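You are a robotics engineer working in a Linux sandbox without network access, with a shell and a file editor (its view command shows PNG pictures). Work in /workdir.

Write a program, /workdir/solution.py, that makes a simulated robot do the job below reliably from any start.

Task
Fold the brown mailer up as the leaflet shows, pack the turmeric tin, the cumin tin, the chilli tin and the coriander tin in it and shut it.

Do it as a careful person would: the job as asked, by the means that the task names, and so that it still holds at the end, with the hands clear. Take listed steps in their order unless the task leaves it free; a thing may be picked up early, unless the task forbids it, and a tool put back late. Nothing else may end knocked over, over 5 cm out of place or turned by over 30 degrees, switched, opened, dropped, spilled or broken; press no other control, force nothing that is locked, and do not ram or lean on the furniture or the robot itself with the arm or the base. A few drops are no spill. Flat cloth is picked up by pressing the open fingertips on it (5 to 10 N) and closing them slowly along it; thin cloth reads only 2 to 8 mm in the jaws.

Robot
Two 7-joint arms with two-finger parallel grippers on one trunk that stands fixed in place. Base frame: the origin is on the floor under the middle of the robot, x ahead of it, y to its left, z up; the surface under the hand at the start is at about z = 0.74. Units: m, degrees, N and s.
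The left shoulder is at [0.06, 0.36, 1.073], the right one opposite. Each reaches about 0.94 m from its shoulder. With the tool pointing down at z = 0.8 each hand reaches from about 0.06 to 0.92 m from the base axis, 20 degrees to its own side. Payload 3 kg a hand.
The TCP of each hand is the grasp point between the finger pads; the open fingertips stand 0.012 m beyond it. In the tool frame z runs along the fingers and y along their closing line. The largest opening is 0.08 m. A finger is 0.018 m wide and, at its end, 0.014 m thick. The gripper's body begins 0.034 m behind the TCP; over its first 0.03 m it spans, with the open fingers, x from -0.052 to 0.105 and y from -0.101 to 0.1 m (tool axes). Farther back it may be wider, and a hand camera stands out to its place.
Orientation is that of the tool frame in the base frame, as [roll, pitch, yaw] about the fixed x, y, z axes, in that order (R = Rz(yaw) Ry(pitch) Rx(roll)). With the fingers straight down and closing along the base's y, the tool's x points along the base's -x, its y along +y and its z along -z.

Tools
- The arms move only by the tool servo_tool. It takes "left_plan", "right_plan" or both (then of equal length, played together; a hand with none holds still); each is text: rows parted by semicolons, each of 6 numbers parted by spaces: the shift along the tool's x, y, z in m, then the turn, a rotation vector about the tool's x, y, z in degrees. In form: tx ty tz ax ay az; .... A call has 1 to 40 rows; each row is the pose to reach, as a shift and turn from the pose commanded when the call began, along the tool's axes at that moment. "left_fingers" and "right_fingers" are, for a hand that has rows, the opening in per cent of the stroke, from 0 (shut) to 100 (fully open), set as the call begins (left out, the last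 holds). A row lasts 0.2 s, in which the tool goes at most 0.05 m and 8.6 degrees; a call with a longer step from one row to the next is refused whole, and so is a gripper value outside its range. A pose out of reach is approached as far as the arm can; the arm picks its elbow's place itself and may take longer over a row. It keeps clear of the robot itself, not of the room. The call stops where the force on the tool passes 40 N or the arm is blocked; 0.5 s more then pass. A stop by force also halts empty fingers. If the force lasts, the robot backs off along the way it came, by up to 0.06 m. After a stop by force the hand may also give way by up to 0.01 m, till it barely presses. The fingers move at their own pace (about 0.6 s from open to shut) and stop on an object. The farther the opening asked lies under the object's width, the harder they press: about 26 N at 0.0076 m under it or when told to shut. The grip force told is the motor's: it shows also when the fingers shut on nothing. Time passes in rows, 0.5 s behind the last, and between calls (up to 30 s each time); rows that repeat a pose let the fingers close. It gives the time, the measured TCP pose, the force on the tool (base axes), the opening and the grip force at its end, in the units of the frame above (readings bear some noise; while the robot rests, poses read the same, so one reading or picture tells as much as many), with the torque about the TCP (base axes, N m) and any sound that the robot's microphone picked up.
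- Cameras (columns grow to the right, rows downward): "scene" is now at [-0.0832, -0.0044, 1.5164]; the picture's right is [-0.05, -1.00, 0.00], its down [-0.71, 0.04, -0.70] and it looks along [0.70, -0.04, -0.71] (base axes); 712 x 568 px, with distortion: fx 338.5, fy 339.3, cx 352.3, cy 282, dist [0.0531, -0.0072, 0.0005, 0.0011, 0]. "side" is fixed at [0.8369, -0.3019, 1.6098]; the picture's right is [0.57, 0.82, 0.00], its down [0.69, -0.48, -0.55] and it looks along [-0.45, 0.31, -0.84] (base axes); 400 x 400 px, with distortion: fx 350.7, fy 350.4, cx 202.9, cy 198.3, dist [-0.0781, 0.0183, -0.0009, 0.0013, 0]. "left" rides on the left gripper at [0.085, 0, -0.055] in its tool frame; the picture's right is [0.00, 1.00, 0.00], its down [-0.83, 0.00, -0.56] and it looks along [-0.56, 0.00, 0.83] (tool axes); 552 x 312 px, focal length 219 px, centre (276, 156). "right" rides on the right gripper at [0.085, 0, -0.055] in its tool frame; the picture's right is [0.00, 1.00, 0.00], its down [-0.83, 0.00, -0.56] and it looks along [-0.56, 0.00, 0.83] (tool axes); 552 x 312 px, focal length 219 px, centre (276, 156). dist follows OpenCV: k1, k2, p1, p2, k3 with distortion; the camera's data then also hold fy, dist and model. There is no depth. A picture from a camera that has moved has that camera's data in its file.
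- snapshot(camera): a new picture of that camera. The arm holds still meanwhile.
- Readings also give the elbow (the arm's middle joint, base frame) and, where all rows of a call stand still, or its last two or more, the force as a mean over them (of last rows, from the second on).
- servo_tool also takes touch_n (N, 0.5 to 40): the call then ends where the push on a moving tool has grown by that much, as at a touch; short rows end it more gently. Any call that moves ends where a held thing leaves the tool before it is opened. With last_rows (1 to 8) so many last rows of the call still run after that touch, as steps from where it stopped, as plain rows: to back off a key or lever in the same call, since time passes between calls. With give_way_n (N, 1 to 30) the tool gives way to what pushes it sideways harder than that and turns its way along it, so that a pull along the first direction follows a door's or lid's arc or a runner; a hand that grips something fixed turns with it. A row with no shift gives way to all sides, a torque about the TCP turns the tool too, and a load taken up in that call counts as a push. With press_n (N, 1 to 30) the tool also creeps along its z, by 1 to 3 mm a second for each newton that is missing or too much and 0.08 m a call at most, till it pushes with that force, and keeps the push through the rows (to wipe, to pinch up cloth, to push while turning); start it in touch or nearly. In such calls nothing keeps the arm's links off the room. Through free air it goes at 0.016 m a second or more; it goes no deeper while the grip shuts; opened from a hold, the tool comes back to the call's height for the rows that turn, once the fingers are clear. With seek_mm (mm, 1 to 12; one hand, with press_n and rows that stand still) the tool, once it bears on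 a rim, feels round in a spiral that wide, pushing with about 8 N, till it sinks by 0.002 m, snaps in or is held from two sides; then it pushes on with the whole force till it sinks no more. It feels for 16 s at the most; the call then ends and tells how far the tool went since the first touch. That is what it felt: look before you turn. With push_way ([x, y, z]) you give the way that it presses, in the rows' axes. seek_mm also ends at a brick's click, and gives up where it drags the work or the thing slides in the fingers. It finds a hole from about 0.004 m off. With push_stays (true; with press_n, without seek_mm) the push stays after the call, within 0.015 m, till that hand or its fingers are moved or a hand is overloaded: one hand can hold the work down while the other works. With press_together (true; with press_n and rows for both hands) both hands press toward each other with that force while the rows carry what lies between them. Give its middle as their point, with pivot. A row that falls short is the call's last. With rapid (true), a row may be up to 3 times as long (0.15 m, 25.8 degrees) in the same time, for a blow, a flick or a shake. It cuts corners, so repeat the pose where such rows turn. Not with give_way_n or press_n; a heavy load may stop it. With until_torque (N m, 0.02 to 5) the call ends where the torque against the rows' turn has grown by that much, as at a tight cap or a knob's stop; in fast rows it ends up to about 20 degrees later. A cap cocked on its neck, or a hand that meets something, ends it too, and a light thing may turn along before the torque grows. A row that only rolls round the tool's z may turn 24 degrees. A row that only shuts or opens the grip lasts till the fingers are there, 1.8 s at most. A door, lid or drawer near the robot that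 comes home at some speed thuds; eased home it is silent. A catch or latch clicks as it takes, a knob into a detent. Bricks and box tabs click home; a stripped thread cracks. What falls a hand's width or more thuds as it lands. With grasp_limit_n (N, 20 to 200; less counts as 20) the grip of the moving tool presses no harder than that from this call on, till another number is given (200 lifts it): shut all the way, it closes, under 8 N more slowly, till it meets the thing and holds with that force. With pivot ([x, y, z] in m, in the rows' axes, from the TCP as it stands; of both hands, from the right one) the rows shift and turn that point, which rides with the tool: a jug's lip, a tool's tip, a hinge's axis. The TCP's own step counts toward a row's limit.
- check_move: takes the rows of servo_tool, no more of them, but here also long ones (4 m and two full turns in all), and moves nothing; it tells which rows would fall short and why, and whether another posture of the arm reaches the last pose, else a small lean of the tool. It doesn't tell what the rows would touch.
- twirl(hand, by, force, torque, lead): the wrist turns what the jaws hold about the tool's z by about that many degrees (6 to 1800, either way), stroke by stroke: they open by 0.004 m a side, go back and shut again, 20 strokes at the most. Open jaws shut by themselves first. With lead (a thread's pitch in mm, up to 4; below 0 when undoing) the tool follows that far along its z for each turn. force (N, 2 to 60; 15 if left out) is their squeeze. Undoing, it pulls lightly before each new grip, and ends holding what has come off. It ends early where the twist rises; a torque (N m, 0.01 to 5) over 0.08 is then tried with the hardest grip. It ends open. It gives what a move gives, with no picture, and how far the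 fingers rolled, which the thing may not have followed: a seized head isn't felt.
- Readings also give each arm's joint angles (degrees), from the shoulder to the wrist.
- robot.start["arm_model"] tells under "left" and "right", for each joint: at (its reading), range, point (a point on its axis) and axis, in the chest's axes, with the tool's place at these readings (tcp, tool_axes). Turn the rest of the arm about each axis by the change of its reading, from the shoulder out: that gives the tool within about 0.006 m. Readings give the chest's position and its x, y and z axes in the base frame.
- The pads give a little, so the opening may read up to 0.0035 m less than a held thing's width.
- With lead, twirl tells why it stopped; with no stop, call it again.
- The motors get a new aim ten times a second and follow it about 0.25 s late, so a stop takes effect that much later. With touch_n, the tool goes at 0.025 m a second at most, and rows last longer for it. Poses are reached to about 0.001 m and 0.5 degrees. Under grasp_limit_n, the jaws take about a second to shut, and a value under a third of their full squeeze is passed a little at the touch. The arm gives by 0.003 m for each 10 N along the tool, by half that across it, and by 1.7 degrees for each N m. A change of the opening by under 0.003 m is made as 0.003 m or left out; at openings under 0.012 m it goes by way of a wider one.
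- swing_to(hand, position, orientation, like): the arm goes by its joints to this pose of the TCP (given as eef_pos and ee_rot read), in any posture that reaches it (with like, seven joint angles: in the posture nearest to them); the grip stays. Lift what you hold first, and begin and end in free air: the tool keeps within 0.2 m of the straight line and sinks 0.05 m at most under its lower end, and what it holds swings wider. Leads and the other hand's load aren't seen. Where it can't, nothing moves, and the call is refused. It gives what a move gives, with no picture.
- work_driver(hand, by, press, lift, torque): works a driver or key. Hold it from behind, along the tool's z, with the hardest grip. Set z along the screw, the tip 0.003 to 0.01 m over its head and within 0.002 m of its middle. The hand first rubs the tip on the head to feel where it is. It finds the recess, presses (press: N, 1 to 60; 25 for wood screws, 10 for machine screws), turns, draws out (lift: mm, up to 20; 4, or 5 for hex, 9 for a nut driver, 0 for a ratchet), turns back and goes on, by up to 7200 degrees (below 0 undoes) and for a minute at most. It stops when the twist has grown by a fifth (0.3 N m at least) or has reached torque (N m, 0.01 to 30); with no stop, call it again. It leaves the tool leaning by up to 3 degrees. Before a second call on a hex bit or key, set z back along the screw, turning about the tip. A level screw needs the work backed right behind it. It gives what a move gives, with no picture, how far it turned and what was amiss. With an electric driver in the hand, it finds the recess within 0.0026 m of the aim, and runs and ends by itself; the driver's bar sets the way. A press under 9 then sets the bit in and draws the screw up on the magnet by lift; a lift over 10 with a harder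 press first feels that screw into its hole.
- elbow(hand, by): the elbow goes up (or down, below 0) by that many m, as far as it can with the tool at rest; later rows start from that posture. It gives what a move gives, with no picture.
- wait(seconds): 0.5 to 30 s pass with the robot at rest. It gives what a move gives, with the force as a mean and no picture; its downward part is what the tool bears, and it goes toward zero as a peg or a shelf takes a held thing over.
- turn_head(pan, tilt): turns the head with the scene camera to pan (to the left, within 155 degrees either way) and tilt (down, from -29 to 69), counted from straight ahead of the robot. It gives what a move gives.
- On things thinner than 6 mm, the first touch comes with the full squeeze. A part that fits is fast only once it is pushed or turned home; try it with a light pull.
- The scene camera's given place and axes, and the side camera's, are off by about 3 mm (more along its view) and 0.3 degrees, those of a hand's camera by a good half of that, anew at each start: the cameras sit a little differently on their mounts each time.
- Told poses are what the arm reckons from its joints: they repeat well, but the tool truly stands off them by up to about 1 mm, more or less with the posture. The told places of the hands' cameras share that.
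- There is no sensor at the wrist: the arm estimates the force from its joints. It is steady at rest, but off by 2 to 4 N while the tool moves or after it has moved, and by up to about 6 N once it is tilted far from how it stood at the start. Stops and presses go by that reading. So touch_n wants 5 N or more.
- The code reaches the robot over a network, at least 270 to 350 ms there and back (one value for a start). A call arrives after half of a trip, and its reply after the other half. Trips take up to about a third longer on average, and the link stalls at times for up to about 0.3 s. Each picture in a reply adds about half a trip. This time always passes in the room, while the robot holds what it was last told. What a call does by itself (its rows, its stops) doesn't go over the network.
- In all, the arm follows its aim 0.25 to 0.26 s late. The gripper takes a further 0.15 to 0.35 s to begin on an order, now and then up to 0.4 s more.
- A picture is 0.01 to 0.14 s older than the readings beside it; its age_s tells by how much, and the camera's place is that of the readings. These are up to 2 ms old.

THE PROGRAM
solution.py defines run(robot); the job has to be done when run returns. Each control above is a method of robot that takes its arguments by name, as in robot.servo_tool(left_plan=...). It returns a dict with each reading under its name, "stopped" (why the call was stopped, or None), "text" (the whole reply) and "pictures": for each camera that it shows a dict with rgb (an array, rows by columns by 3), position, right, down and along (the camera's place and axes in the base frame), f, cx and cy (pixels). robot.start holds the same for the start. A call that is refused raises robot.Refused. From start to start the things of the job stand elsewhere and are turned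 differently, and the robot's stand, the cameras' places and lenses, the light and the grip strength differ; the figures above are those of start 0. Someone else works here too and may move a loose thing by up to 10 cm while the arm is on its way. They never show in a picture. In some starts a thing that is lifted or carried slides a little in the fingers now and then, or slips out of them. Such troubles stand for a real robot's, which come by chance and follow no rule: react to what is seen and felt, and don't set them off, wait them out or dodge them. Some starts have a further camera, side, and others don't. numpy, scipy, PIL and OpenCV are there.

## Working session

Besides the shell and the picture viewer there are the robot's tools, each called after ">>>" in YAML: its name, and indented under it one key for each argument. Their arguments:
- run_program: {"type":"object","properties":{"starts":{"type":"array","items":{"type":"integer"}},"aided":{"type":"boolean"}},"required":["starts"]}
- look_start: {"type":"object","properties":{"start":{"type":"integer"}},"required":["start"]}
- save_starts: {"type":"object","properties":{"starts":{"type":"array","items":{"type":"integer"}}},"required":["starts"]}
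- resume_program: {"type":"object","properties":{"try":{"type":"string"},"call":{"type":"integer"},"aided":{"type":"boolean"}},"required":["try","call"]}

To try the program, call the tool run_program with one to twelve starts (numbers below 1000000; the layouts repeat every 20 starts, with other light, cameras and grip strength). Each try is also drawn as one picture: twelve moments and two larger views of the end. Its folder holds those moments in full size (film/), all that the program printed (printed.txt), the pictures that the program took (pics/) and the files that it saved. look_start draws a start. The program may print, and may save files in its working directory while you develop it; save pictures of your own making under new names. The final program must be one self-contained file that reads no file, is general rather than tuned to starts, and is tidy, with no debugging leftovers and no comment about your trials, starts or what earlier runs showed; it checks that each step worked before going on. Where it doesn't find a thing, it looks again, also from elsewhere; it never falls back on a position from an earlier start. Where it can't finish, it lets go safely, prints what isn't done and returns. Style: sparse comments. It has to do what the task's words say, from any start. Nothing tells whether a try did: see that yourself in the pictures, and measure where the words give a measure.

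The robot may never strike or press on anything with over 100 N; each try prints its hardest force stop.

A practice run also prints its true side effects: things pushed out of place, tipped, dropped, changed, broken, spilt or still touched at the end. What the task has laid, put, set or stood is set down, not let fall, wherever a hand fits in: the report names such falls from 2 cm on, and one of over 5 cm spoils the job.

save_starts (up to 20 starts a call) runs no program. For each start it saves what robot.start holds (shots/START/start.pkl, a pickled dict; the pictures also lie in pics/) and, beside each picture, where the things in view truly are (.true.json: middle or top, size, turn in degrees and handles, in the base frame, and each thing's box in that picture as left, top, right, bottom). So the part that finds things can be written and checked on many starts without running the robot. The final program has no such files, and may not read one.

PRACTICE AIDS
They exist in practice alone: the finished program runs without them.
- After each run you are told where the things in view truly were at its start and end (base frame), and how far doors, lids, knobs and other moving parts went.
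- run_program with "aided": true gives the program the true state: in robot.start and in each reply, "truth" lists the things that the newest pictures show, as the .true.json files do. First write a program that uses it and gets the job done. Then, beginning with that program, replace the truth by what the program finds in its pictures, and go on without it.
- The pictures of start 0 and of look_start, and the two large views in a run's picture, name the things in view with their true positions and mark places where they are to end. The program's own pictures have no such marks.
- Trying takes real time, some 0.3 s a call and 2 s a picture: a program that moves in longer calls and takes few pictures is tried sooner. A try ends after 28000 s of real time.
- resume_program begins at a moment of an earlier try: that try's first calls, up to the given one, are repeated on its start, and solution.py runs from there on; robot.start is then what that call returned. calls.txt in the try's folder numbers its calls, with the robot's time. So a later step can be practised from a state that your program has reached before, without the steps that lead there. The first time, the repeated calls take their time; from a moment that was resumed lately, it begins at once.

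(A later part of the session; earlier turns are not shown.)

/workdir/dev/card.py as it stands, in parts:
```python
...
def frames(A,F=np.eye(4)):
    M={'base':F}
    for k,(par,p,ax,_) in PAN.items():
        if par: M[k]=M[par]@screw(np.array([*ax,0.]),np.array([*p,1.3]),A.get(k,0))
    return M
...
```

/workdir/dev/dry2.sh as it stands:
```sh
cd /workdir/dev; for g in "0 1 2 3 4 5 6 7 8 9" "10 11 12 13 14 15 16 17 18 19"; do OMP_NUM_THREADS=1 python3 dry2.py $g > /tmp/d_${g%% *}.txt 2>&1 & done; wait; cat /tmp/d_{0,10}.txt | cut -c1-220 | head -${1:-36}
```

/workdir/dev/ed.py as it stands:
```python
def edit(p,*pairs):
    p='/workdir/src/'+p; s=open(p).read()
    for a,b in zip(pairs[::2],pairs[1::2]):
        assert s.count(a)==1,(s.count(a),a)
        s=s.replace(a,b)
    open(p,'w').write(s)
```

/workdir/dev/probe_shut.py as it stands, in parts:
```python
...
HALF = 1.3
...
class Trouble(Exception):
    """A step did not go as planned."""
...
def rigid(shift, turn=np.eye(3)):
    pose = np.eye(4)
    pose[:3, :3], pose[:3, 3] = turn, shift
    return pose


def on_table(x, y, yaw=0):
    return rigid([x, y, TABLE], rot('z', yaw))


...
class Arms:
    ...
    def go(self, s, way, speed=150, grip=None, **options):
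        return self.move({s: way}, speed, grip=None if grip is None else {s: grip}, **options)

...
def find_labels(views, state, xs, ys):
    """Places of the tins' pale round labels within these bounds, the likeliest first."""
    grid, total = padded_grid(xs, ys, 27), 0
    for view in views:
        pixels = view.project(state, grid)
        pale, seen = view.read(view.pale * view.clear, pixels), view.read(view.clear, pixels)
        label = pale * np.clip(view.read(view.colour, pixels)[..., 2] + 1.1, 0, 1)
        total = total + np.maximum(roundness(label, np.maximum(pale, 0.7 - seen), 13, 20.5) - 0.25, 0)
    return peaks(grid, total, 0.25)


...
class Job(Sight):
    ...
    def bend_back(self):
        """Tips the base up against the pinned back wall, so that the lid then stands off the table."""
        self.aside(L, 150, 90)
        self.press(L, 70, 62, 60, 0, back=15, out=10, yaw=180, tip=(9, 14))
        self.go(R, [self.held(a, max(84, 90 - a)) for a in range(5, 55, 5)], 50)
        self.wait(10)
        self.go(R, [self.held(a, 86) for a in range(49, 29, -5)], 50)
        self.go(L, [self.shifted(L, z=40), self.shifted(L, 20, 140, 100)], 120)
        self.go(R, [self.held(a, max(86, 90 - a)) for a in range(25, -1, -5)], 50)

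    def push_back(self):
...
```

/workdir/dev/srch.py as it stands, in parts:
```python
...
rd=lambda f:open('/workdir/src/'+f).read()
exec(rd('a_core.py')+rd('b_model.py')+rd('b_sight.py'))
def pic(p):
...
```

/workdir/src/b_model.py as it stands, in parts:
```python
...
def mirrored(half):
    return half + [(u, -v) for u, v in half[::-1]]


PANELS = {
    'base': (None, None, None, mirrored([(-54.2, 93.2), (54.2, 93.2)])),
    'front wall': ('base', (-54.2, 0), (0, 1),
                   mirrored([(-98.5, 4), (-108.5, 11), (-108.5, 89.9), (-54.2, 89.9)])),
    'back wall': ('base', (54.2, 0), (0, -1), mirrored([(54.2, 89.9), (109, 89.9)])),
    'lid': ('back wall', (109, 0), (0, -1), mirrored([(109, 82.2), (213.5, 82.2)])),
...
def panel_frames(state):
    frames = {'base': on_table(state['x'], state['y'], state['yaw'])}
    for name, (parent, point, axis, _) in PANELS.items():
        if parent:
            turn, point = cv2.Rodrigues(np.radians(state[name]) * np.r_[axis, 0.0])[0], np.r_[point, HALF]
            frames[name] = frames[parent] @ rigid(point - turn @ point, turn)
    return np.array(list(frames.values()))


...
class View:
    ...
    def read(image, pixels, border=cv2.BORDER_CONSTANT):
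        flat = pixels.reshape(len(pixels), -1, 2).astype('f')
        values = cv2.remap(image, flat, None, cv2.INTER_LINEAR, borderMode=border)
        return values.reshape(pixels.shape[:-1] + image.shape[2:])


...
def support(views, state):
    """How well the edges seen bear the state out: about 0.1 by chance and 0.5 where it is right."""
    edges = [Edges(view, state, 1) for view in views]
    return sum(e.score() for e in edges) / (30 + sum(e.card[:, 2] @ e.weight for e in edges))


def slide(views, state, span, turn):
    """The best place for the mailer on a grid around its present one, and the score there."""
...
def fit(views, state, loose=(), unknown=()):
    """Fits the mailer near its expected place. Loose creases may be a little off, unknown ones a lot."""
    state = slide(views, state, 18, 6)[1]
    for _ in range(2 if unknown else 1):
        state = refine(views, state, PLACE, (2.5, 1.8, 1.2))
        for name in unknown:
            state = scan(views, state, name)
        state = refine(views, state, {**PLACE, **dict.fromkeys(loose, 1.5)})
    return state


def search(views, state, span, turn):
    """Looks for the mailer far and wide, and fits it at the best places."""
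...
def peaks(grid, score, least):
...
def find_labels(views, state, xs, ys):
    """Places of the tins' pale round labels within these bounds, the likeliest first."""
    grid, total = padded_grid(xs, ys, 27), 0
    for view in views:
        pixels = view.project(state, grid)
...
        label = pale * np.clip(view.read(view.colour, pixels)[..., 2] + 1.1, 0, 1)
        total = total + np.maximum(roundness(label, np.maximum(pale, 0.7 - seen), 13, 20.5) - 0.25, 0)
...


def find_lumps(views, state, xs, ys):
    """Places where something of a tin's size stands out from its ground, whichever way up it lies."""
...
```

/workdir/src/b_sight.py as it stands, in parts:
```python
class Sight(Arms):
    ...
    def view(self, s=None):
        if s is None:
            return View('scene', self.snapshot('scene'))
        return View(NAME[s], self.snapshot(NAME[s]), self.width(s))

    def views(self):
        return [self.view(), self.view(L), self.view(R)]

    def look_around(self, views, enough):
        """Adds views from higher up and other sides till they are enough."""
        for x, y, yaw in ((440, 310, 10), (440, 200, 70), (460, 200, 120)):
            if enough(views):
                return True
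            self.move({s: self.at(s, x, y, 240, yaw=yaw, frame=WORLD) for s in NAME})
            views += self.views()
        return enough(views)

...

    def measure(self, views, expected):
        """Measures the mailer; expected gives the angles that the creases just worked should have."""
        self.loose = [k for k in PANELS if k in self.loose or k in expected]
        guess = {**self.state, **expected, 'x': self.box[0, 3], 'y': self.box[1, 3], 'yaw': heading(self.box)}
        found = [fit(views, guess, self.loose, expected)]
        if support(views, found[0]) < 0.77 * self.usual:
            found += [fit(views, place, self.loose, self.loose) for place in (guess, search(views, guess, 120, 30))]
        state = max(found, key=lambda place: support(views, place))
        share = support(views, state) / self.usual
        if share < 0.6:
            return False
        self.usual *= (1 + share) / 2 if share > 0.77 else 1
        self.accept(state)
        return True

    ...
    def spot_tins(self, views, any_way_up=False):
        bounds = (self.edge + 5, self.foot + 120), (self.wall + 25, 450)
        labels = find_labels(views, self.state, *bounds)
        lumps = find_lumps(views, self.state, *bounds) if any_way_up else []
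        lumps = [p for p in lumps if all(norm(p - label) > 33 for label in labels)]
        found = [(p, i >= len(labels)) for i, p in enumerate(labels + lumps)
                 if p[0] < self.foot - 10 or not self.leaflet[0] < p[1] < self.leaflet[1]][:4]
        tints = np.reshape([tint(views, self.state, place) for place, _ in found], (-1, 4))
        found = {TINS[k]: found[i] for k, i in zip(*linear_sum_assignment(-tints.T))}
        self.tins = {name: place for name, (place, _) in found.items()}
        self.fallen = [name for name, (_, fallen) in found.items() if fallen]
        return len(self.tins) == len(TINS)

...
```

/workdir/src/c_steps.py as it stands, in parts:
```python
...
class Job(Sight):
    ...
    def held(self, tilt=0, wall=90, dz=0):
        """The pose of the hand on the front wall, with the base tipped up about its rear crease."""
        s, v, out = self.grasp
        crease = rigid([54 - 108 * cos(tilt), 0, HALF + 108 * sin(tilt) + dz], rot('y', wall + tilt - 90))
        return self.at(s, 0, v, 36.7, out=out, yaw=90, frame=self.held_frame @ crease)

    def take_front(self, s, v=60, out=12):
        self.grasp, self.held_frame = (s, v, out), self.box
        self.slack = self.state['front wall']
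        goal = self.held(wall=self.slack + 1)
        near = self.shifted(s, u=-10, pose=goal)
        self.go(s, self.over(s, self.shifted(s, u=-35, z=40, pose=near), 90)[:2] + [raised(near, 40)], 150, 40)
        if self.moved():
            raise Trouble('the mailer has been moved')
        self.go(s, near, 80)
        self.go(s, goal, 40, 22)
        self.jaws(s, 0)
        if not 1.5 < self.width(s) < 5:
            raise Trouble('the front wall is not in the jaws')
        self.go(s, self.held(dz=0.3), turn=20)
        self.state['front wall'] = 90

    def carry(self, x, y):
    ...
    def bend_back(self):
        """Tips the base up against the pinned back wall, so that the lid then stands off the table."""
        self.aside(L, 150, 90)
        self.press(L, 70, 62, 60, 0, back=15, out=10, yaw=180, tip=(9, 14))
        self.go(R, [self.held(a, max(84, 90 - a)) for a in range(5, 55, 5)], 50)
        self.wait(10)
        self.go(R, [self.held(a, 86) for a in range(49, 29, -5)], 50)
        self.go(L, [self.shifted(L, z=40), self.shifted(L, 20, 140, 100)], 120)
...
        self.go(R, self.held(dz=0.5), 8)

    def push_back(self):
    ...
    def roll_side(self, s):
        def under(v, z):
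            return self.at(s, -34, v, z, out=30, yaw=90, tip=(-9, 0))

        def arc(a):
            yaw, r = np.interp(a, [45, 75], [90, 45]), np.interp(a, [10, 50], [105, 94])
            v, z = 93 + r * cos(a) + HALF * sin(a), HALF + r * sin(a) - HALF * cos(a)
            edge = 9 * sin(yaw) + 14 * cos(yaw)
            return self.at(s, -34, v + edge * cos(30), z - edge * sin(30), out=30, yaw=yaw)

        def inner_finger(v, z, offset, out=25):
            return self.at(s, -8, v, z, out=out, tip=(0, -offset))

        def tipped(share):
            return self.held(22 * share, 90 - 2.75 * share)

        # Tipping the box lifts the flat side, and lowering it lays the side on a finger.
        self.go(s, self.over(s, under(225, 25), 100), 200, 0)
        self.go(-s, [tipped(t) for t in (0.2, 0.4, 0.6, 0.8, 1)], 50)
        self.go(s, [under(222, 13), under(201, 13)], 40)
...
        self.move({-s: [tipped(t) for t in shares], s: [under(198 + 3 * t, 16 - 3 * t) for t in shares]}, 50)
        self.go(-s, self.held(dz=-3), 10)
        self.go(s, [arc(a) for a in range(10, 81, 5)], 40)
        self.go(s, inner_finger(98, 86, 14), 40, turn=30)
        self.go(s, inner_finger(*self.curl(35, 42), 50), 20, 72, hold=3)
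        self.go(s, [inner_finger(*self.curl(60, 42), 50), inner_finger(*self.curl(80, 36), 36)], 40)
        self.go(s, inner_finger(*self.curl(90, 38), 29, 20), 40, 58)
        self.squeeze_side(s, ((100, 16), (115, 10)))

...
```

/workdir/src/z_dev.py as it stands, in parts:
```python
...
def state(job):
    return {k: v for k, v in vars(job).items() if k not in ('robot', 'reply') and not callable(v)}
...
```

```bash
cd /workdir && sed -n 400,748p src/c_steps.py; cat src/z_dev.py
```

```text
    def fold_front_ear(self, s):
        def at(a):
            return self.on_ear(s, -1, a, 90, 32, 30, out=12, yaw=-20)

        self.go(s, self.over(s, at(-26), 90), 200, 0)
        self.go(s, [at(a) for a in range(-10, 161, 10)], 50, hold=5)
        self.go(s, [at(135), raised(at(135), 60)], 100)

    def fold_back_ear(self, s):
        def at(a):
            out, back, yaw, z, reach, wall = (np.interp(a, (-14, 10, 45, 85, 125), row) for row in (
                (44, 44, 43, 28, 28), (5, 2, -6, -12, -11), (60, 62, 76, 70, 48),
                (33, 32, 30, 33, 27), (44, 44, 44, 44, 37), (79, 81, 83, 81, 77)))
            return self.on_ear(s, 1, a, wall, reach, z, out=out, back=back, yaw=yaw)

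        # Leaning back, the holding hand props the lid.
        self.go(-s, self.held(wall=99), turn=20)
        self.go(s, [self.shifted(s, 0, 45, 30, at(-14)), at(-14)], 120, 0)
        self.go(s, [at(a) for a in range(-5, 126, 10)], 50)
        self.wait(10)
        self.go(s, [at(105), at(90), self.shifted(s, 0, 60, 30, at(90))], 100)
        self.go(-s, self.held(), turn=20)
        self.go(s, self.shifted(s, v=60, z=60))

    def fold_ear(self, s, end):
        self.hold_front(-s)
        if end == 'front':
            self.fold_front_ear(s)
        else:
            self.fold_back_ear(s)
        self.rest(s)
        self.look({f'{NAME[s]} {end} ear': 86 if end == 'front' else 74})

    # Side walls

    @staticmethod
    def curl(a, reach):
        """(v, z) on the inner wall, rolled this far over the top of the upright outer wall."""
        return (93 - 6 * sin(a / 2) - reach * sin(a) + HALF * cos(a),
                56.3 + 6 * cos(a / 2) + reach * cos(a) + HALF * sin(a))

    def squeeze_side(self, s, stages):
        for a, out in stages:
            v, z = self.curl(a, 38)
            width = (96 - v) / cos(out)
            self.go(s, self.at(s, -8, v, max(z, 22), out=out, tip=(0, -width / 2)), 40, width)

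    def roll_side(self, s):
        def under(v, z):
            return self.at(s, -34, v, z, out=30, yaw=90, tip=(-9, 0))

        def arc(a):
            yaw, r = np.interp(a, [45, 75], [90, 45]), np.interp(a, [10, 50], [105, 94])
            v, z = 93 + r * cos(a) + HALF * sin(a), HALF + r * sin(a) - HALF * cos(a)
            edge = 9 * sin(yaw) + 14 * cos(yaw)
            return self.at(s, -34, v + edge * cos(30), z - edge * sin(30), out=30, yaw=yaw)

        def inner_finger(v, z, offset, out=25):
            return self.at(s, -8, v, z, out=out, tip=(0, -offset))

        def tipped(share):
            return self.held(22 * share, 90 - 2.75 * share)

        # Tipping the box lifts the flat side, and lowering it lays the side on a finger.
        self.go(s, self.over(s, under(225, 25), 100), 200, 0)
        self.go(-s, [tipped(t) for t in (0.2, 0.4, 0.6, 0.8, 1)], 50)
        self.go(s, [under(222, 13), under(201, 13)], 40)
        shares = 0.8, 0.6, 0.4, 0.2, 0
        self.move({-s: [tipped(t) for t in shares], s: [under(198 + 3 * t, 16 - 3 * t) for t in shares]}, 50)
        self.go(-s, self.held(dz=-3), 10)
        self.go(s, [arc(a) for a in range(10, 81, 5)], 40)
        self.go(s, inner_finger(98, 86, 14), 40, turn=30)
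        self.go(s, inner_finger(*self.curl(35, 42), 50), 20, 72, hold=3)
        self.go(s, [inner_finger(*self.curl(60, 42), 50), inner_finger(*self.curl(80, 36), 36)], 40)
        self.go(s, inner_finger(*self.curl(90, 38), 29, 20), 40, 58)
        self.squeeze_side(s, ((100, 16), (115, 10)))

    def on_lid(self, s, a):
        return self.at(s, 69.3 + 180 * cos(a), 60, 180 * sin(a), out=12, yaw=90)

    def prop_lid(self, s):
        """Leaves the front wall and pushes the back wall upright, so that its ear lies low."""
        self.jaws(s, 30, 2)
        self.grasp = None
        self.go(s, [self.shifted(s, z=45)] + [self.at(s, u, v, 235, out=12, yaw=90)
                                              for u, v in ((-54, 70), (150, 60))], 200)
        self.go(s, self.at(s, 145, 60, 175, out=12, yaw=90), 120, 0)
        self.go(s, [self.on_lid(s, a) for a in np.linspace(70, 96, 6)], 50)

    def leave_lid(self, s):
        self.go(s, [self.on_lid(s, 75), self.at(s, 140, 200, 200, out=12, yaw=90)], 120)

    def lock_side(self, s):
        """Pinches the double wall, then presses its top with the palm till the tabs click."""
        def at(z, roll=0):
            return self.at(s, -8, 90.5 + 20 * sin(roll), z, out=-roll)

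        def rock(depths, done):
            for depth in depths:
                z = (self.tip_height(s) if self.width(s) < 10 else min(self.tip_height(s), 13.5)) - depth
                self.go(s, [at(z, roll) for roll in (0, 3, 0.5, 2.5)], 10, turn=6, soft=True)
                if done():
                    return True
            self.go(s, at(self.tip_height(s)), 10)
            return False

        def clicked():
            return self.clicks > 0

        self.squeeze_side(s, ((130, 3), (145, 0), (160, 0)))
        self.clicks = 0
        for _ in range(6):
            self.go(s, at(19), 20)
            for _ in range(6):
                self.jaws(s, 0, 5)
                if self.width(s) < 10.5 or clicked():
                    break
                self.go(s, [at(21, -3), at(21, 3), at(19)], 10, turn=10)
                if self.width(s) < 10.5 or clicked():
                    break
                self.jaws(s, self.width(s) + 4, 2)
            if self.width(s) < 10.5:
                rock([7, 9, 10], lambda: clicked() or self.tip_height(s) < 15)
                self.go(s, at(self.tip_height(s) + 0.5), 10)
            if clicked():
                break
            self.jaws(s, 13.8, 3)
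            self.jaws(s, 10.3, 8)
            rock([7, 10, 12, 12, 13, 13], lambda: clicked() or self.width(s) > 11.6)
            if clicked():
                break
            self.go(s, at(self.tip_height(s)), 10)
            self.jaws(s, 16, 3)
        self.go(s, at(self.tip_height(s)), 10)
        self.jaws(s, 16)
        home = rock([8, 11, 12.5], lambda: self.tip_height(s) < 11.6)
        self.go(s, at(21), 40, 30, hold=4)
        self.go(s, self.shifted(s, z=70))
        return home or clicked()

    def fold_side(self, s):
        self.hold_front(-s)
        self.roll_side(s)
        if self.locked:
            self.let_go()
            self.rest(-s)
        else:
            self.prop_lid(-s)
        home = self.lock_side(s)
        if not self.locked:
            self.leave_lid(-s)
        self.rest_both()
        square = {f'{NAME[s]} {part}': angle for part, angle in (
            ('front ear', 89.5), ('back ear', 89.5), ('outer wall', 89.5), ('wall top', 91), ('inner wall', 89))}
        square.update({'front wall': 89.5, 'back wall': 90.5})
        self.state.update(square)
        self.look({f'{NAME[s]} outer wall': 89.5})
        if home and self.state[f'{NAME[s]} outer wall'] > 80:
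            self.locked.append(s)
            self.state.update(square)
            self.loose = [k for k in self.loose if k not in square]

    # Wings, tuck flap and lid

    def on_wing(self, s, a, offset):
        u, v = HINGE[0] - 1 - 34 * sin(a) + HALF * cos(a), 82.2 + 34 * cos(a) + HALF * sin(a)
        return self.at(s, u, v, 122, out=75, yaw=90, tip=(0, -offset))

    def take_tuck(self, s):
        def at(z):
            return self.at(s, HINGE[0] - 1, -25, z, yaw=90)

        self.go(s, [self.at(s, 0, 200, 225, yaw=80), at(225)], 200, 70)
        if self.moved():
            raise Trouble('the mailer has been moved')
        self.go(s, at(188), 60)
        self.jaws(s, 0, 5)
        if not 1.5 < self.width(s) < 5:
            raise Trouble('the tuck flap is not in the jaws')

    def fold_wing(self, s):
        """Rolls the wing onto the lid, with the rear finger behind the lid."""
        start = self.on_wing(s, -20, 44)
        self.go(s, [self.at(s, 20, 270, 150, out=35, yaw=80), self.shifted(s, 0, 50, 15, start), start], 150, 60)
        self.go(s, [self.on_wing(s, a, 44) for a in range(0, 61, 15)]
                + [self.on_wing(s, a, 30) for a in (85, 100, 115)], 50)
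        for a in (130, 147, 165):
            width = 34 * sin(a) + 4.5
            self.go(s, self.on_wing(s, a, width / 2), 40, width, hold=1)

    def leave_wing(self, s):
        self.go(s, self.on_wing(s, 135, 25), 40, 50)
        self.go(s, [self.on_wing(s, 110, 25), self.on_wing(s, 80, 25), self.at(s, 30, 190, 135, out=70, yaw=90),
                    self.at(s, 20, 270, 170, out=20, yaw=60)], 120)

    def crease_tuck(self, s):
        def at(a, offset, reach):
            u, z = HINGE + [-1, LID] + reach * ray(a) + HALF * face(a)
            return self.at(s, u, -25, z, yaw=90, tip=(0, offset))

        self.jaws(s, 80, 3)
        self.go(s, [at(a, 40, 35) for a in range(0, 91, 15)] + [at(a, 54, 32) for a in (95, 106, 118)], 45)
        self.go(s, [at(85, 54, 32), raised(at(118, 54, 32), 70)], 100)

    def fold_flaps(self, s, tuck):
        """Folds a wing while the other hand holds the tuck flap, and then that flap if asked."""
        self.take_tuck(-s)
        self.fold_wing(s)
        expected = {NAME[s] + ' lid wing': 90}
        if tuck:
            self.go(s, self.at(s, HINGE[0] - 2.3, 52, 122, out=75, yaw=90), 20, 0, hold=5)
            if not 4.5 < self.width(s) < 16:
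                raise Trouble('the wing is not in the jaws')
            self.crease_tuck(-s)
            self.rest(-s)
            expected = {NAME[s] + ' lid wing': 100, 'tuck flap': 54}
        self.leave_wing(s)
        if not tuck:
            self.jaws(-s, 40, 3)
            self.go(-s, raised(self.aim[-s], 45), 100)
            self.go(-s, self.at(-s, 0, 200, 225, yaw=80), 200)
        self.rest_both()
        self.look(expected)

    def pin_box(self, s):
        def at(z, v=97):
            return self.at(s, -10, v, z, out=35, yaw=90)

        self.go(s, [at(120, 190), at(64)], 150, 56)
        self.go(s, at(59), 10)
        self.go(s, at(47.5), 4)

    def ease_wing(self, s):
        """Hooks the wing that was pinched flat and draws it back square."""
        def at(a):
            u = HINGE[0] - 65 * sin(self.state['lid']) - 45 * sin(a)
            return self.at(s, u + 6, 73 + 45 * cos(a), 120, out=75, back=-35, yaw=90, tip=(0, 14))

        front = self.shifted(s, -30, 0, 0, at(118))
        self.go(s, [self.at(s, 0, 250, 150, out=45, yaw=80), self.shifted(s, 0, 70, 0, front), front], 150, 0)
        self.go(s, [at(a) for a in (118, 104, 94, 86)], 25, hold=3)
        self.go(s, [at(98), self.shifted(s, -25, 0, 0, at(98))], 40)
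        self.go(s, [self.shifted(s, 0, 70, 0, front), self.at(s, 0, 250, 170, out=45, yaw=80)])

    def shut_lid(self, s, gap=43.5):
        """Straddles the tuck's crease: the front finger bends the tuck in as the rear one drives the lid."""
        def on_top(a, reach, back):
            u, z = HINGE + reach * ray(a) + HALF * face(a)
            return self.at(s, u, -15, z, back=back, out=8, yaw=90, tip=(9, gap / 2))

        def straddle(a):
            back = np.interp(a, [0, 50, 72], [25, 0, -12])
            tuck = np.interp(a, [45, 58, 66, 72], [112, 118, 118, 112])
            front = HALF * face(a) + gap * np.array([-cos(back), sin(back)]) - LID * ray(a)
            return on_top(a, (HALF - front @ face(a + tuck)) / (ray(a) @ face(a + tuck)), back)

        first = np.clip(self.state['lid'] - 3, -3, 55)
        start = straddle(first)
        way = [self.shifted(s, u, 0, z, start) for u, z in np.outer([75, 48, 25], ray(first / 2 - 18))]
        self.go(s, [self.at(s, 0, 200, 235, yaw=80), *way[:2]], 150, gap)
        self.go(s, way[2:] + [straddle(a) for a in np.linspace(first, 72, 19)], 30)
        self.go(s, [on_top(73, 70, -5), on_top(75, 82, -5)], 20, gap + 6)
        self.go(s, [on_top(a, 82, -5) for a in (82, 87, 91.5)], 15)
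        self.wait(20)
        self.go(s, raised(self.aim[s], 20), 15)
        self.go(s, raised(self.aim[s], 60))

    def shut(self):
        self.pin_box(R)
        if self.state['lid'] < 20 and (self.state['left lid wing'] > 95 or not self.eased):
            self.ease_wing(L)
            self.eased = True
            self.rest(L)
            self.look({'left lid wing': 90})
        self.shut_lid(L)
        self.go(R, self.shifted(R, v=30, z=50))
        self.rest_both()
        self.wait(5)
        self.state['tuck flap'] = 88
        self.look({'lid': 90})
        if self.state['lid'] < 75:
            self.look({'tuck flap': 55})

    # The whole job

    def withdraw(self):
        """Lets go and takes both hands away."""
        self.aim, self.grasp = {s: self.pose(s) for s in NAME}, None
        for s in NAME:
            self.go(s, self.aim[s], grip=min(80, self.width(s) + 20), hold=3, soft=True)
            clear = self.aim[s] @ rigid([0, 0, -45])
            self.go(s, [clear, raised(clear, max(0, TABLE + 240 - clear[2, 3]))], 60, soft=True)
            self.go(s, self.at(s, 450, 280, 240, yaw=45, frame=WORLD), soft=True)
        self.rest_both()

    def start_afresh(self):
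        self.withdraw()
        creases = {k: self.state[k] for k in self.loose}
        if not self.look_around(self.views(), lambda views: self.measure(views[-3:], creases)):
            raise Trouble('the mailer was not found again')
        self.rest_both()

    def achieve(self, what, done, action, *arguments):
        """Works at one step till it is seen to be done, starting afresh after trouble."""
        for _ in range(5):
            if done():
                break
            try:
                action(*arguments)
            except Trouble as trouble:
                print(f'Starting again on {what}: {trouble}')
                self.start_afresh()
        if not done():
            raise Trouble(what)

    def folded(self, name, least):
        return lambda: self.state[name] > least

    def work(self):
        self.rest_both()
        self.survey([(460, 200, 130, 50), (460, 200, 130, 130), (500, 200, 130, -20)])
        self.rest_both()
        self.find_tins()
        self.achieve('clearing the table', lambda: all(map(self.parked, self.tins.values())), self.park_tins)
        self.achieve('the front wall', self.folded('front wall', 72), self.raise_front)
        self.achieve('the back wall', self.folded('back wall', 60), self.raise_back)
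        for s, end in ((R, 'back'), (L, 'back'), (L, 'front'), (R, 'front')):
            ear = f'{NAME[s]} {end} ear'
            self.achieve('the ' + ear, self.folded(ear, 55), self.fold_ear, s, end)
        for s in (R, L):
            self.achieve(f'the {NAME[s]} side wall', lambda: s in self.locked, self.fold_side, s)
        self.left_posture = ELBOW_UP
        self.achieve('packing the tins', lambda: sum(map(self.boxed, self.tins.values())) == 4, self.pack_tins)
        self.achieve('the right wing', self.folded('right lid wing', 70), self.fold_flaps, R, False)
        self.achieve('the left wing and the tuck flap', self.folded('tuck flap', 30), self.fold_flaps, L, True)
        self.achieve('shutting the lid', self.folded('lid', 84), self.shut)


def run(robot):
    job = Job(robot)
    try:
        job.work()
    except Trouble as trouble:
        print(f'Not done, with all that follows it: {trouble}')
        try:
            job.withdraw()
        except Trouble as blocked:
            print(f'The hands could not be taken away: {blocked}')


# ---- dev layer ----
import json, sys, functools
LOG = open('log.txt', 'w'); REC = open('rec.jsonl', 'w'); JOI = open('joints.jsonl', 'w'); _print = print
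def log(*a): _print(*a, file=LOG, flush=True)
def print(*a, **k):
    _print(*a, **k)
    if not k: log('  PRINT', DEV['n'], *a)
np.set_printoptions(precision=1, suppress=True, linewidth=200)
SHORT = {'front wall': 'front', 'back wall': 'back', 'lid': 'lid', 'tuck flap': 'tuck'}
for _s in 'left', 'right':
    SHORT.update({f'{_s} {k}': _s[0] + v for k, v in {'front ear': 'fe', 'back ear': 'be', 'outer wall': 'ow', 'wall top': 'wt', 'inner wall': 'iw', 'lid wing': 'lw'}.items()})
TRUE = {k: 0. for k in SHORT.values()}; TRUE_TINS = {}; THINGS = {}; FRESH = {}; SHOWN = dict(TRUE); DEV = dict(n=0, pic=0, f=0, depth=0, fine=set(), box=None)
PIV = {'': (0, 0), 'left outer wall': (0, 93.24), 'right outer wall': (0, -93.24), 'front wall': (-54.2, 0), 'back wall': (54.2, 0)}
def note(o):
    now = {t['name'].replace('brown mailer', '').strip(): t for t in o.get('truth', [])}
    THINGS.update(now)
    for k, t in now.items():
        FRESH[k] = DEV['n']
        if k in SHORT: TRUE[SHORT[k]] = t['now']
        if k.endswith(' tin'):
            p = np.array(t['centre']) * 1000; TRUE_TINS[k[:-4]] = p
def true_box(job):
    if '' not in THINGS: return job.box
    t = THINGS['']; ks = [k for k in PIV if FRESH.get(k, -9) >= FRESH[''] - 3]
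    a = np.array([PIV[k] for k in ks]) @ [1, 1j]; c = np.array([THINGS[k].get('pivot', t['centre'])[:2] for k in ks]) @ [1000, 1000j]
    w = t['yaw'] + 90
    if len(ks) > 2: w = np.clip(np.degrees(np.angle(((c - c.mean()) * (a - a.mean()).conj()).sum())), w - .5, w + .5)
    p = c.mean() - np.exp(1j * np.radians(w)) * a.mean()
    return on_table(p.real, p.imag, w)
def xyw(F): return np.r_[F[:2, 3], heading(F)]
def changes():
    out = ' '.join(f'{k}={v:.0f}' + ('?' if FRESH.get([a for a in SHORT if SHORT[a] == k][0], 0) < DEV['n'] - 3 else '') for k, v in TRUE.items() if abs(v - SHOWN[k]) > 2.5)
    SHOWN.update({k: v for k, v in TRUE.items() if abs(v - SHOWN[k]) > 2.5}); return out
def where():
    f = sys._getframe(2); out = []
    while f:
        if f.f_code.co_name in STEPS or f.f_code.co_name in ('rock',): out.append(f'{f.f_code.co_name}+{f.f_lineno - f.f_code.co_firstlineno}')
        f = f.f_back
    return out
_call = Arms.call
def call(self, tool, **a):
    DEV['n'] += 1; o = _call(self, tool, **a); note(o); w = where()
    F = {s: np.array(self.reply[NAME[s] + '_force']) for s in NAME}; DEV['f'] = max(DEV['f'], *map(norm, F.values()))
    if tool == 'snapshot':
        DEV['pic'] += 1
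        print(json.dumps(dict(pic=DEV['pic'], n=DEV['n'], cam=a['camera'], where=w, box=xyw(true_box(self)).tolist(), tilt=THINGS.get('', {}).get('tilt'), prior=xyw(self.box).tolist(), angle=TRUE, tins={k: v.tolist() for k, v in TRUE_TINS.items()},
            reply={k: v for k, v in self.reply.items() if k.startswith(('left', 'right'))}), default=lambda x: np.array(x).tolist()), file=REC, flush=True)
    else: print(json.dumps(dict(n=DEV['n'], where=w, wall=getattr(self, 'wall', -530), **{k: v for k, v in self.reply.items() if k.startswith(('left', 'right'))}), default=lambda x: np.array(x).tolist()), file=JOI, flush=True)
    bad = o.get('stopped') or 'out of reach' in o['text']
    if tool != 'snapshot' and (bad or o.get('heard') or (w and any(x.split('+')[0] in DEV['fine'] for x in w))):
        hs = [s for s in NAME if NAME[s] + '_plan' in a]; tab = ''
        if any('lock_side' in x for x in w) and hs and THINGS:
            q = np.cumsum([TRUE[NAME[hs[0]][0] + k] for k in ('ow', 'wt', 'iw')])
            tab = 'tab %.1f %.1f tip %.1f' % (93.24 + np.dot([55.15, 6.7, 56.1], cos(q)), 1.3 + np.dot([55.15, 6.7, 56.1], sin(q)), self.tip_height(hs[0]))
        log(f'   [{DEV["n"]}]', w[0] if w else '', *[f'{NAME[s][0]} F{np.round(F[s]).astype(int)} w{self.width(s):.1f}' for s in hs], tab, changes(), (o['stopped'] or '')[:110], 'SHORT' if 'out of reach' in o['text'] else '', o.get('heard') or '')
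    return o
Arms.call = call
STEPS = 'survey grab park pack slide_tin drag_to_edge raise_front take_front carry let_go bend_back push_back raise_back fold_ear roll_side prop_lid leave_lid lock_side fold_side pack_tins take_tuck fold_wing leave_wing crease_tuck fold_flaps pin_box ease_wing shut_lid shut withdraw'.split()
QUIET = 'let_go leave_lid grab carry take_front prop_lid take_tuck pin_box leave_wing'.split()
def state(job):
    return {k: v for k, v in vars(job).items() if k not in ('robot', 'reply') and not callable(v)}
def traced(name, fn):
    @functools.wraps(fn)
    def inner(self, *a, **k):
        import pickle
        n0 = DEV['n']; pickle.dump((state(self), TRUE, TRUE_TINS), open(f'state{n0}.pkl', 'wb')); DEV['f'] = 0
        try: return fn(self, *a, **k)
        finally:
            e = xyw(inv(self.box) @ true_box(self)); c = changes(); off = abs(e).max() > 1.4 and FRESH.get('', 0) >= DEV['n'] - 3
            if name not in QUIET or c or off:
                log(f'{n0}', name, *[NAME[x][0] if isinstance(x, int) and not isinstance(x, bool) and x in NAME else x for x in a[:2] if not isinstance(x, (list, tuple, float))], f't{self.reply["time"]:.0f}', f'F{DEV["f"]:.0f}' if DEV['f'] > 20 else '', f'off{e}' if off else '', c)
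    return inner
for _n in STEPS:
    if hasattr(Job, _n): setattr(Job, _n, traced(_n, getattr(Job, _n)))
def resume(robot, blob, n):
    import pickle, base64
    st, tr, tt = pickle.loads(base64.b64decode(blob)); job = Job(robot); vars(job).update(st); TRUE.update(tr); SHOWN.update(tr); TRUE_TINS.update(tt); DEV['n'] = n; note(robot.start)
    return job
def finish(job):
    try: job.views()
    except Exception: pass
    log('END', xyw(true_box(job)), ' '.join(f'{k}={v:.0f}' for k, v in TRUE.items()), {k[:3]: np.round((inv(true_box(job)) @ [*p, 1])[:3]).astype(int).tolist() for k, p in TRUE_TINS.items()})
_look = Sight.look; ERR = {}
def look(self, expected=()):
    before = self.box; import time; t = time.process_time()
    try: return _look(self, expected)
    finally:
        e = xyw(inv(self.box) @ true_box(self)) * bool(THINGS); d = xyw(inv(before) @ self.box); t = time.process_time() - t
        a = [f'{SHORT[k]}:{self.state[k]:.0f}' + (f'/{TRUE[SHORT[k]]:.0f}' if THINGS else '') for k in SHORT if k in dict(expected) or THINGS and abs(self.state[k] - TRUE[SHORT[k]] - ERR.get(k, 0)) > 6 and FRESH.get(k, 0) > DEV['n'] - 3 and not ERR.update({k: self.state[k] - TRUE[SHORT[k]]})]
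        if a or abs(e).max() > 1.5 or t > 7 or abs(d).max() > 8 or self.usual < .35:
            log(f'<{DEV["n"]}', *a, f'err{e}' if abs(e).max() > 1.5 else '', f'moved{d}' if abs(d).max() > 8 else '', f'{t:.0f}s' if t > 7 else '', f's{self.usual:.2f}' if self.usual < .35 else '', '>')
Sight.look = look
_spot = Sight.spot_tins
def spot_tins(self, views, **kw):
    r = _spot(self, views, **kw); e = {k[:3]: round(norm(p - TRUE_TINS[k][:2])) for k, p in self.tins.items() if k in TRUE_TINS and norm(p - TRUE_TINS[k][:2]) > 4}
    if e or not r or self.fallen: log(f'<{DEV["n"]} tins', len(self.tins), e or '', *self.fallen, '>')
    return r
Sight.spot_tins = spot_tins
_work = Job.work
def work(self):
    note(self.reply)
    try: _work(self)
    except Trouble as t: log('TROUBLE', t); raise
    finally: finish(self)
Job.work = work
```

```bash
cd /workdir && cat > /tmp/e1.py <<'EOF'
import sys; sys.path.insert(0,'/workdir/dev')
from ed import edit
edit('c_steps.py',
"""        self.go(R, [self.held(a, max(86, 90 - a)) for a in range(25, -1, -5)], 50)
""",
"""        self.go(R, [self.held(a, max(86, 90 - a)) for a in (25, 20, 15, 10, 5, 2)], 50)
        self.go(R, self.held(dz=0.5), 8)
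""",
"        shares = 0.8, 0.6, 0.4, 0.2, 0\n", "        shares = 0.8, 0.6, 0.4, 0.2, 0.08\n")
edit('b_model.py',
"""        pale, seen = view.read(view.pale * view.clear, pixels), view.read(view.clear, pixels)
""",
"""        # A green rim lacks the wood's warmth too, but is yellower than a label.
        white = view.pale * view.clear * np.clip(1 - view.colour[..., 1] / 0.15, 0, 1)
        pale, seen = view.read(white, pixels), view.read(view.clear, pixels)
""",
"    return peaks(grid, total, 0.25)\n", "    return peaks(grid, total, 0.18)\n")
EOF
python3 /tmp/e1.py; cat dev/tins3.py; cat dev/srch.py | head -60; ls runs | tail -30
```

```text
import sys; sys.path.insert(0,'dev')
from tins import *
import multiprocessing as mp
cv2.setNumThreads(1)
num=lambda t:int(t[0].split('/')[-1].split('_')[0])
def tops(grid,score,ok):
    grid,score=grid[12:-12,12:-12],score[12:-12,12:-12].clip(0); o=[]
    while len(o)<5:
        p=grid.reshape(-1,3)[score.argmax()]; m=score.max(); score[norm(grid-p,axis=2)<33]=0
        if ok(p) or m==0: o.append(m)
    return o[3:5]
def one(run):
    T=sorted(triples(run,999),key=num); V0=[v for t in T[:3] for v in views(t)]
    e,f,l,w=find_table(V0,S0); grid=padded_grid((e+5,f+120),(w+25,450),27); out=[]
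    T=[t for t in T[3:-5] if all(norm(np.abs(json.load(open(p[:-3]+'json'))['position'])-[.46,.34,.957])<.01 for p in t[1:])]
    for t in T[:2]+T[-5:]:
        tot=[0,0,0]
        for view in [View('scene',pic(t[0])),View('left',pic(t[1]),30),View('right',pic(t[2]),30)]:
            px=view.project(S0,grid); seen=view.read(view.clear,px); br=np.clip(view.read(view.colour,px)[...,2]+1.1,0,1)
            p0=view.read(view.pale*view.clear,px); p1=view.read(view.pale*view.clear*np.clip(1-view.colour[...,1]/.15,0,1),px)
            R=lambda p,r:roundness(p*br,np.maximum(p,.7-seen),13,r)
            a=R(p1,20.5)
            for i,m in enumerate((R(p0,20.5),a,np.maximum(a,R(p1,18.5)))): tot[i]=tot[i]+np.maximum(m-.25,0)
        out.append([tops(grid,m,lambda p:p[0]<f-10 or not l[0]<p[1]<l[1]) for m in tot])
    out=np.array(out); return run[14:],out
if __name__=='__main__':
    runs=[r for r in sorted(glob.glob('runs/085*')+glob.glob('runs/091*')+glob.glob('runs/07[89]*')) if r not in('runs/085_start17012','runs/091_start304')]
    with mp.Pool() as p: Rs=p.map(one,runs)
    for i in range(3):
        a=sorted((round(float(o[:,i,0].min()),2),n) for n,o in Rs); b=sorted((round(float(o[:,i,1].max()),2),n) for n,o in Rs)
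        print(i,'weakest',*[f'{n}:{v}' for v,n in a[:10]],'ghost',*[f'{n}:{v}' for v,n in b[-5:]])
"""offline replay of the survey on a run's pictures"""
import sys,json,glob,time,re,numpy as np
from PIL import Image
rd=lambda f:open('/workdir/src/'+f).read()
exec(rd('a_core.py')+rd('b_model.py')+rd('b_sight.py'))
def pic(p):
    d=json.load(open(p[:-3]+'json')); d['rgb']=np.array(Image.open(p).convert('RGB')); return d
def triples(run,n=3):
    P=sorted(glob.glob(run+'/pics/*.png')); P=[p for p in P if '/000_' not in p]; out=[]
    for a,b,c in zip(P,P[1:],P[2:]):
        if a.endswith('scene.png') and b.endswith('left.png') and c.endswith('right.png'): out.append((a,b,c))
    return out[:n]
def views(t): return [View('scene',pic(t[0])),View('left',pic(t[1]),0),View('right',pic(t[2]),0)]
S0={**dict.fromkeys(PANELS,0.0),'x':460,'y':0,'yaw':0}
xy=lambda s:np.round([s[k] for k in PLACE],1)
if __name__=='__main__':
    T={**S0,'x':498,'y':-35,'yaw':29}
    for t in triples('runs/085_start17012',3):
        V=views(t); t0=time.time(); s=search(V,S0,200,60); f=fit(V,T)
        print(xy(s),round(support(V,s),2),round(time.time()-t0,1),'true',xy(f),round(support(V,f),2),[round(support([v],f),2) for v in V], 'coarse',round(slide(V[:1],T,24,9)[0],1),xy(slide(V[:1],T,24,9)[1]),'fine',round(slide(V[:1],T,12,4)[0],1))
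079_start9015
080_start2004
081_start2004
082_start2004
083_start2004
084_start2004
085_start11004
085_start12006
085_start13000
085_start14001
085_start15003
085_start16009
085_start17012
085_start18014
085_start19017
085_start20018
091_start17012
091_start304
091_start326
091_start334
091_start344
091_start345
091_start347
091_start349
091_start352
091_start362
091_start379
091_start380
092_start304
093_start352
```

```bash
cd /workdir && python3 dev/ends.py 091 && cat dev/ends.py
```

```text
# montage of the last three pictures of each try of a run, cropped round the box
import sys,glob,json,cv2,numpy as np
rows=[]
for r in sorted(glob.glob(f'/workdir/runs/{sys.argv[1]}*')):
    t=[]
    for cam in('scene','left','right'):
        f=sorted(glob.glob(f'{r}/pics/*_{cam}.png'))[-1]; d=json.load(open(f[:-3]+'json')); im=cv2.imread(f)
        d=d.get('camera',d) if isinstance(d.get('camera'),dict) else d
        p=np.array([.5,0,.77])-d['position']; z=p@d['along']; c=(d['cx']+d['f']*(p@d['right'])/z,d['cy']+d['f']*(p@d['down'])/z); h=int(d['f']*.15/z*(1 if cam=='scene' else 1.1))
        x=cv2.resize(cv2.getRectSubPix(im,(2*h,int(1.5*h)),c),(220,165),interpolation=cv2.INTER_CUBIC); x=np.uint8(np.clip((x/np.percentile(x,90))**.7*215,0,255))
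        t.append(x)
    x=np.hstack(t); cv2.putText(x,r.split('start')[1],(3,15),0,.55,(255,0,0),2); rows.append(x)
rows+=[0*rows[0]]*(len(rows)%2)
cv2.imwrite('/tmp/ends.png',np.vstack([np.hstack(rows[i:i+2]) for i in range(0,len(rows),2)]))
```

View /tmp/ends.png

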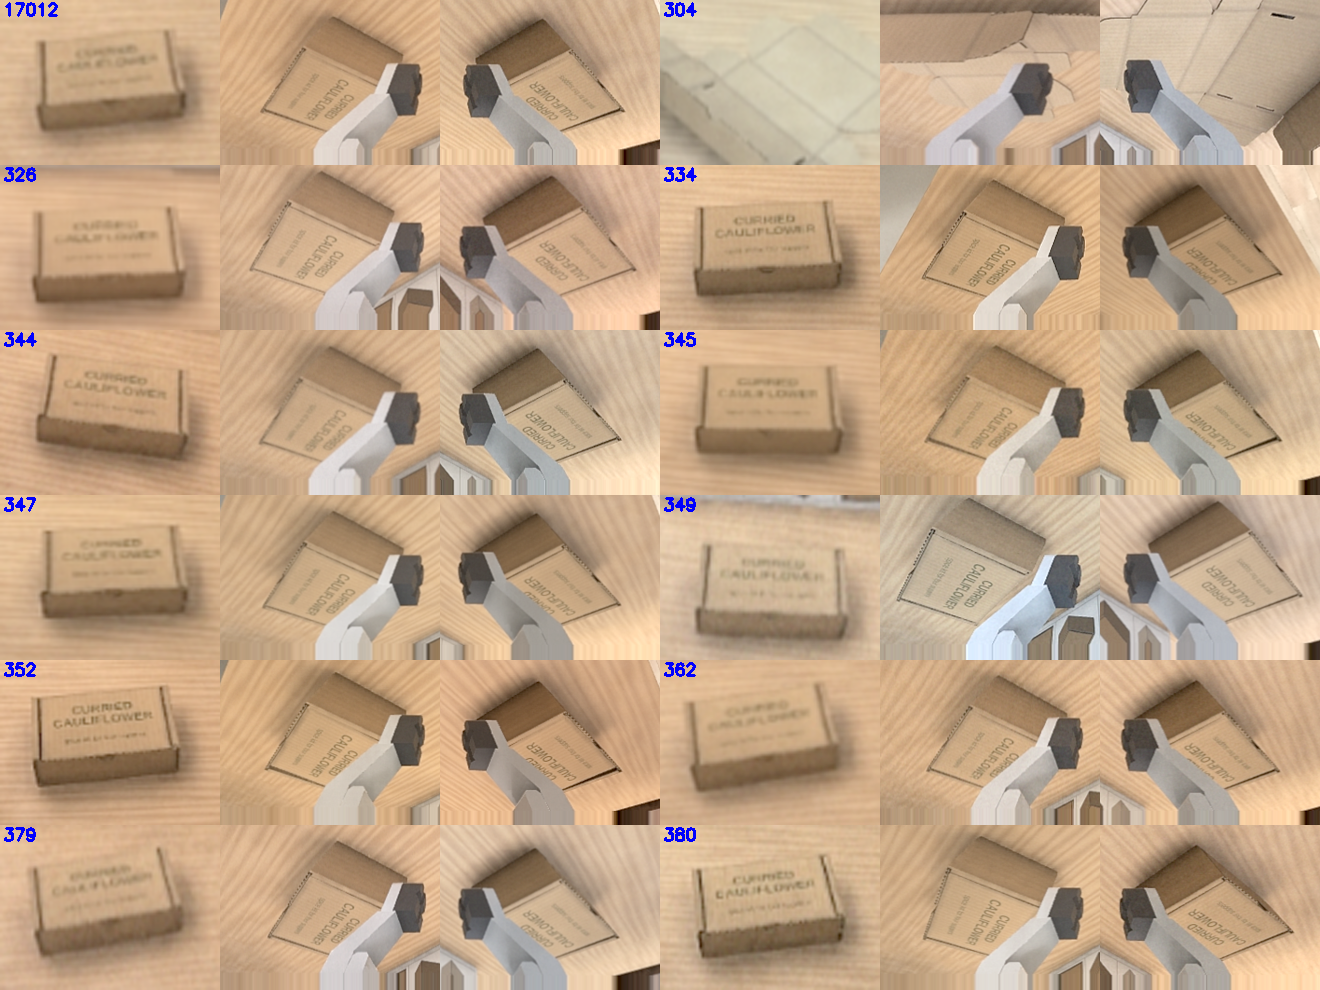

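```bash
cd /workdir && cat > /tmp/e2.py <<'EOF'
import sys; sys.path.insert(0,'/workdir/dev')
from ed import edit
edit('b_model.py',
"    'base': (None, None, None, mirrored(", "    'base': ('table', (54.2, 0), (0, 1), mirrored(",
"""    frames = {'base': on_table(state['x'], state['y'], state['yaw'])}
    for name, (parent, point, axis, _) in PANELS.items():
        if parent:
            turn, point = cv2.Rodrigues(np.radians(state[name]) * np.r_[axis, 0.0])[0], np.r_[point, HALF]
            frames[name] = frames[parent] @ rigid(point - turn @ point, turn)
    return np.array(list(frames.values()))
""",
"""    frames = {'table': on_table(state['x'], state['y'], state['yaw'])}
    for name, (parent, point, axis, _) in PANELS.items():
        turn, point = cv2.Rodrigues(np.radians(state[name]) * np.r_[axis, 0.0])[0], np.r_[point, HALF]
        frames[name] = frames[parent] @ rigid(point - turn @ point, turn)
    return np.array([frames[name] for name in PANELS])
""",
"""    state = slide(views, state, 18, 6)[1]
    for _ in range(2 if unknown else 1):
""",
"""    state = slide(views, state, 18, 6)[1]
    loose = [*loose, 'base'] if state['base'] else loose
    for _ in range(2 if unknown else 1):
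""")
edit('b_sight.py',
"((440, 310, 10), (440, 200, 70), (460, 200, 120))", "((560, 310, 10), (440, 310, 10), (440, 200, 70), (460, 200, 120))",
'''    def measure(self, views, expected):
        """Measures the mailer; expected gives the angles that the creases just worked should have."""
''',
'''    def measure(self, views, expected, tilts=()):
        """Measures the mailer.

        expected: the angles that the creases just worked should have.
        tilts: angles by which it may have rocked back to lie on its lid.
        """
''',
"""        found = [fit(views, guess, self.loose, expected)]
        if support(views, found[0]) < 0.77 * self.usual:
            found += [fit(views, place, self.loose, self.loose) for place in (guess, search(views, guess, 120, 30))]
""",
"""        guesses = [guess] + [{**guess, 'base': tilt, 'back wall': tilt} for tilt in tilts]
        found = [fit(views, guess, self.loose, expected) for guess in guesses]
        if max(support(views, place) for place in found) < 0.77 * self.usual:
            found += [fit(views, place, self.loose, self.loose)
                      for guess in guesses for place in (guess, search(views, guess, 120, 30))]
""",
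"""        bounds = (self.edge + 5, self.foot + 120), (self.wall + 25, 450)
        labels = find_labels(views, self.state, *bounds)
        lumps = find_lumps(views, self.state, *bounds) if any_way_up else []
""",
"""        xs = self.edge + 5, self.foot + 120
        labels = find_labels(views, self.state, xs, (self.wall + 25, 450))
        lumps = find_lumps(views, self.state, xs, (self.wall + 25, 415)) if any_way_up else []
""")
edit('c_steps.py',
"""        goal = self.held(wall=self.slack + 1)
""","""        goal = self.held(self.state['base'], self.slack + 1)
""",
"""            raise Trouble('the front wall is not in the jaws')
""","""            raise Trouble('the front wall is not in the jaws')
        if self.state['base']:
            self.lower_base(s, self.state['base'])
""",
"""    def take_front(self, s, v=60, out=12):
""","""    def lower_base(self, s, tilt):
        self.go(s, [self.held(a, max(86, 90 - a)) for a in np.linspace(tilt, 2, 6)], 50)
        self.go(s, self.held(dz=0.5), 8)
        self.state['base'] = 0

    def take_front(self, s, v=60, out=12):
""",
"""        self.go(R, [self.held(a, max(86, 90 - a)) for a in (25, 20, 15, 10, 5, 2)], 50)
        self.go(R, self.held(dz=0.5), 8)
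""","""        self.lower_base(R, 25)
""",
"""        self.go(R, [self.held(a, max(84, 90 - a)) for a in range(5, 55, 5)], 50)
""","""        self.loose.append('back wall')
        self.go(R, [self.held(a, max(84, 90 - a)) for a in range(5, 55, 5)], 50)
""",
"""        if not self.look_around(self.views(), lambda views: self.measure(views[-3:], creases)):
""","""        tilts = (10, 16, 22, 28) if creases.get('back wall', 90) < 40 else ()
        self.state['base'] = 0
        if not self.look_around(self.views(), lambda views: self.measure(views[-3:], creases, tilts)):
""")
EOF
python3 /tmp/e2.py; sed -n 150,175p runs/091_start304/calls.txt | cut -c1-170; cat runs/091_start304/printed.txt | cut -c1-200; ls runs/091_start304 runs/092_start304 | head -30
```

```text
150 343.5 s servo_tool
151 345.5 s servo_tool
152 348.8 s servo_tool
153 353.7 s servo_tool
154 355.7 s servo_tool
155 360.0 s servo_tool
156 362.3 s servo_tool
157 364.3 s servo_tool
158 365.7 s swing_to
159 367.4 s servo_tool
160 369.3 s swing_to
161 369.7 s snapshot
162 370.3 s snapshot
163 370.9 s snapshot
164 392.0 s servo_tool
165 392.3 s snapshot
166 392.9 s snapshot
167 393.5 s snapshot
168 411.1 s servo_tool
169 413.4 s servo_tool
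170 414.9 s servo_tool
171 417.0 s servo_tool
172 420.4 s servo_tool
173 422.8 s servo_tool
174 424.5 s servo_tool
175 426.2 s servo_tool
Starting again on the back wall: stopped in row 11 (right hand): the force on the tool passed its limit at 40 N (the readings are from after the stop); the commanded pose is now the measured one
Starting again on the back wall: the mailer is not where it should be
Starting again on the back wall: the mailer is not where it should be
Starting again on the back wall: the mailer is not where it should be
Starting again on the back wall: the mailer is not where it should be
Not done, with all that follows it: the back wall
runs/091_start304:
calls.txt
film
film.png
pics
printed.txt
solution.py

runs/092_start304:
calls.txt
film
film.png
pics
printed.txt
solution.py
```

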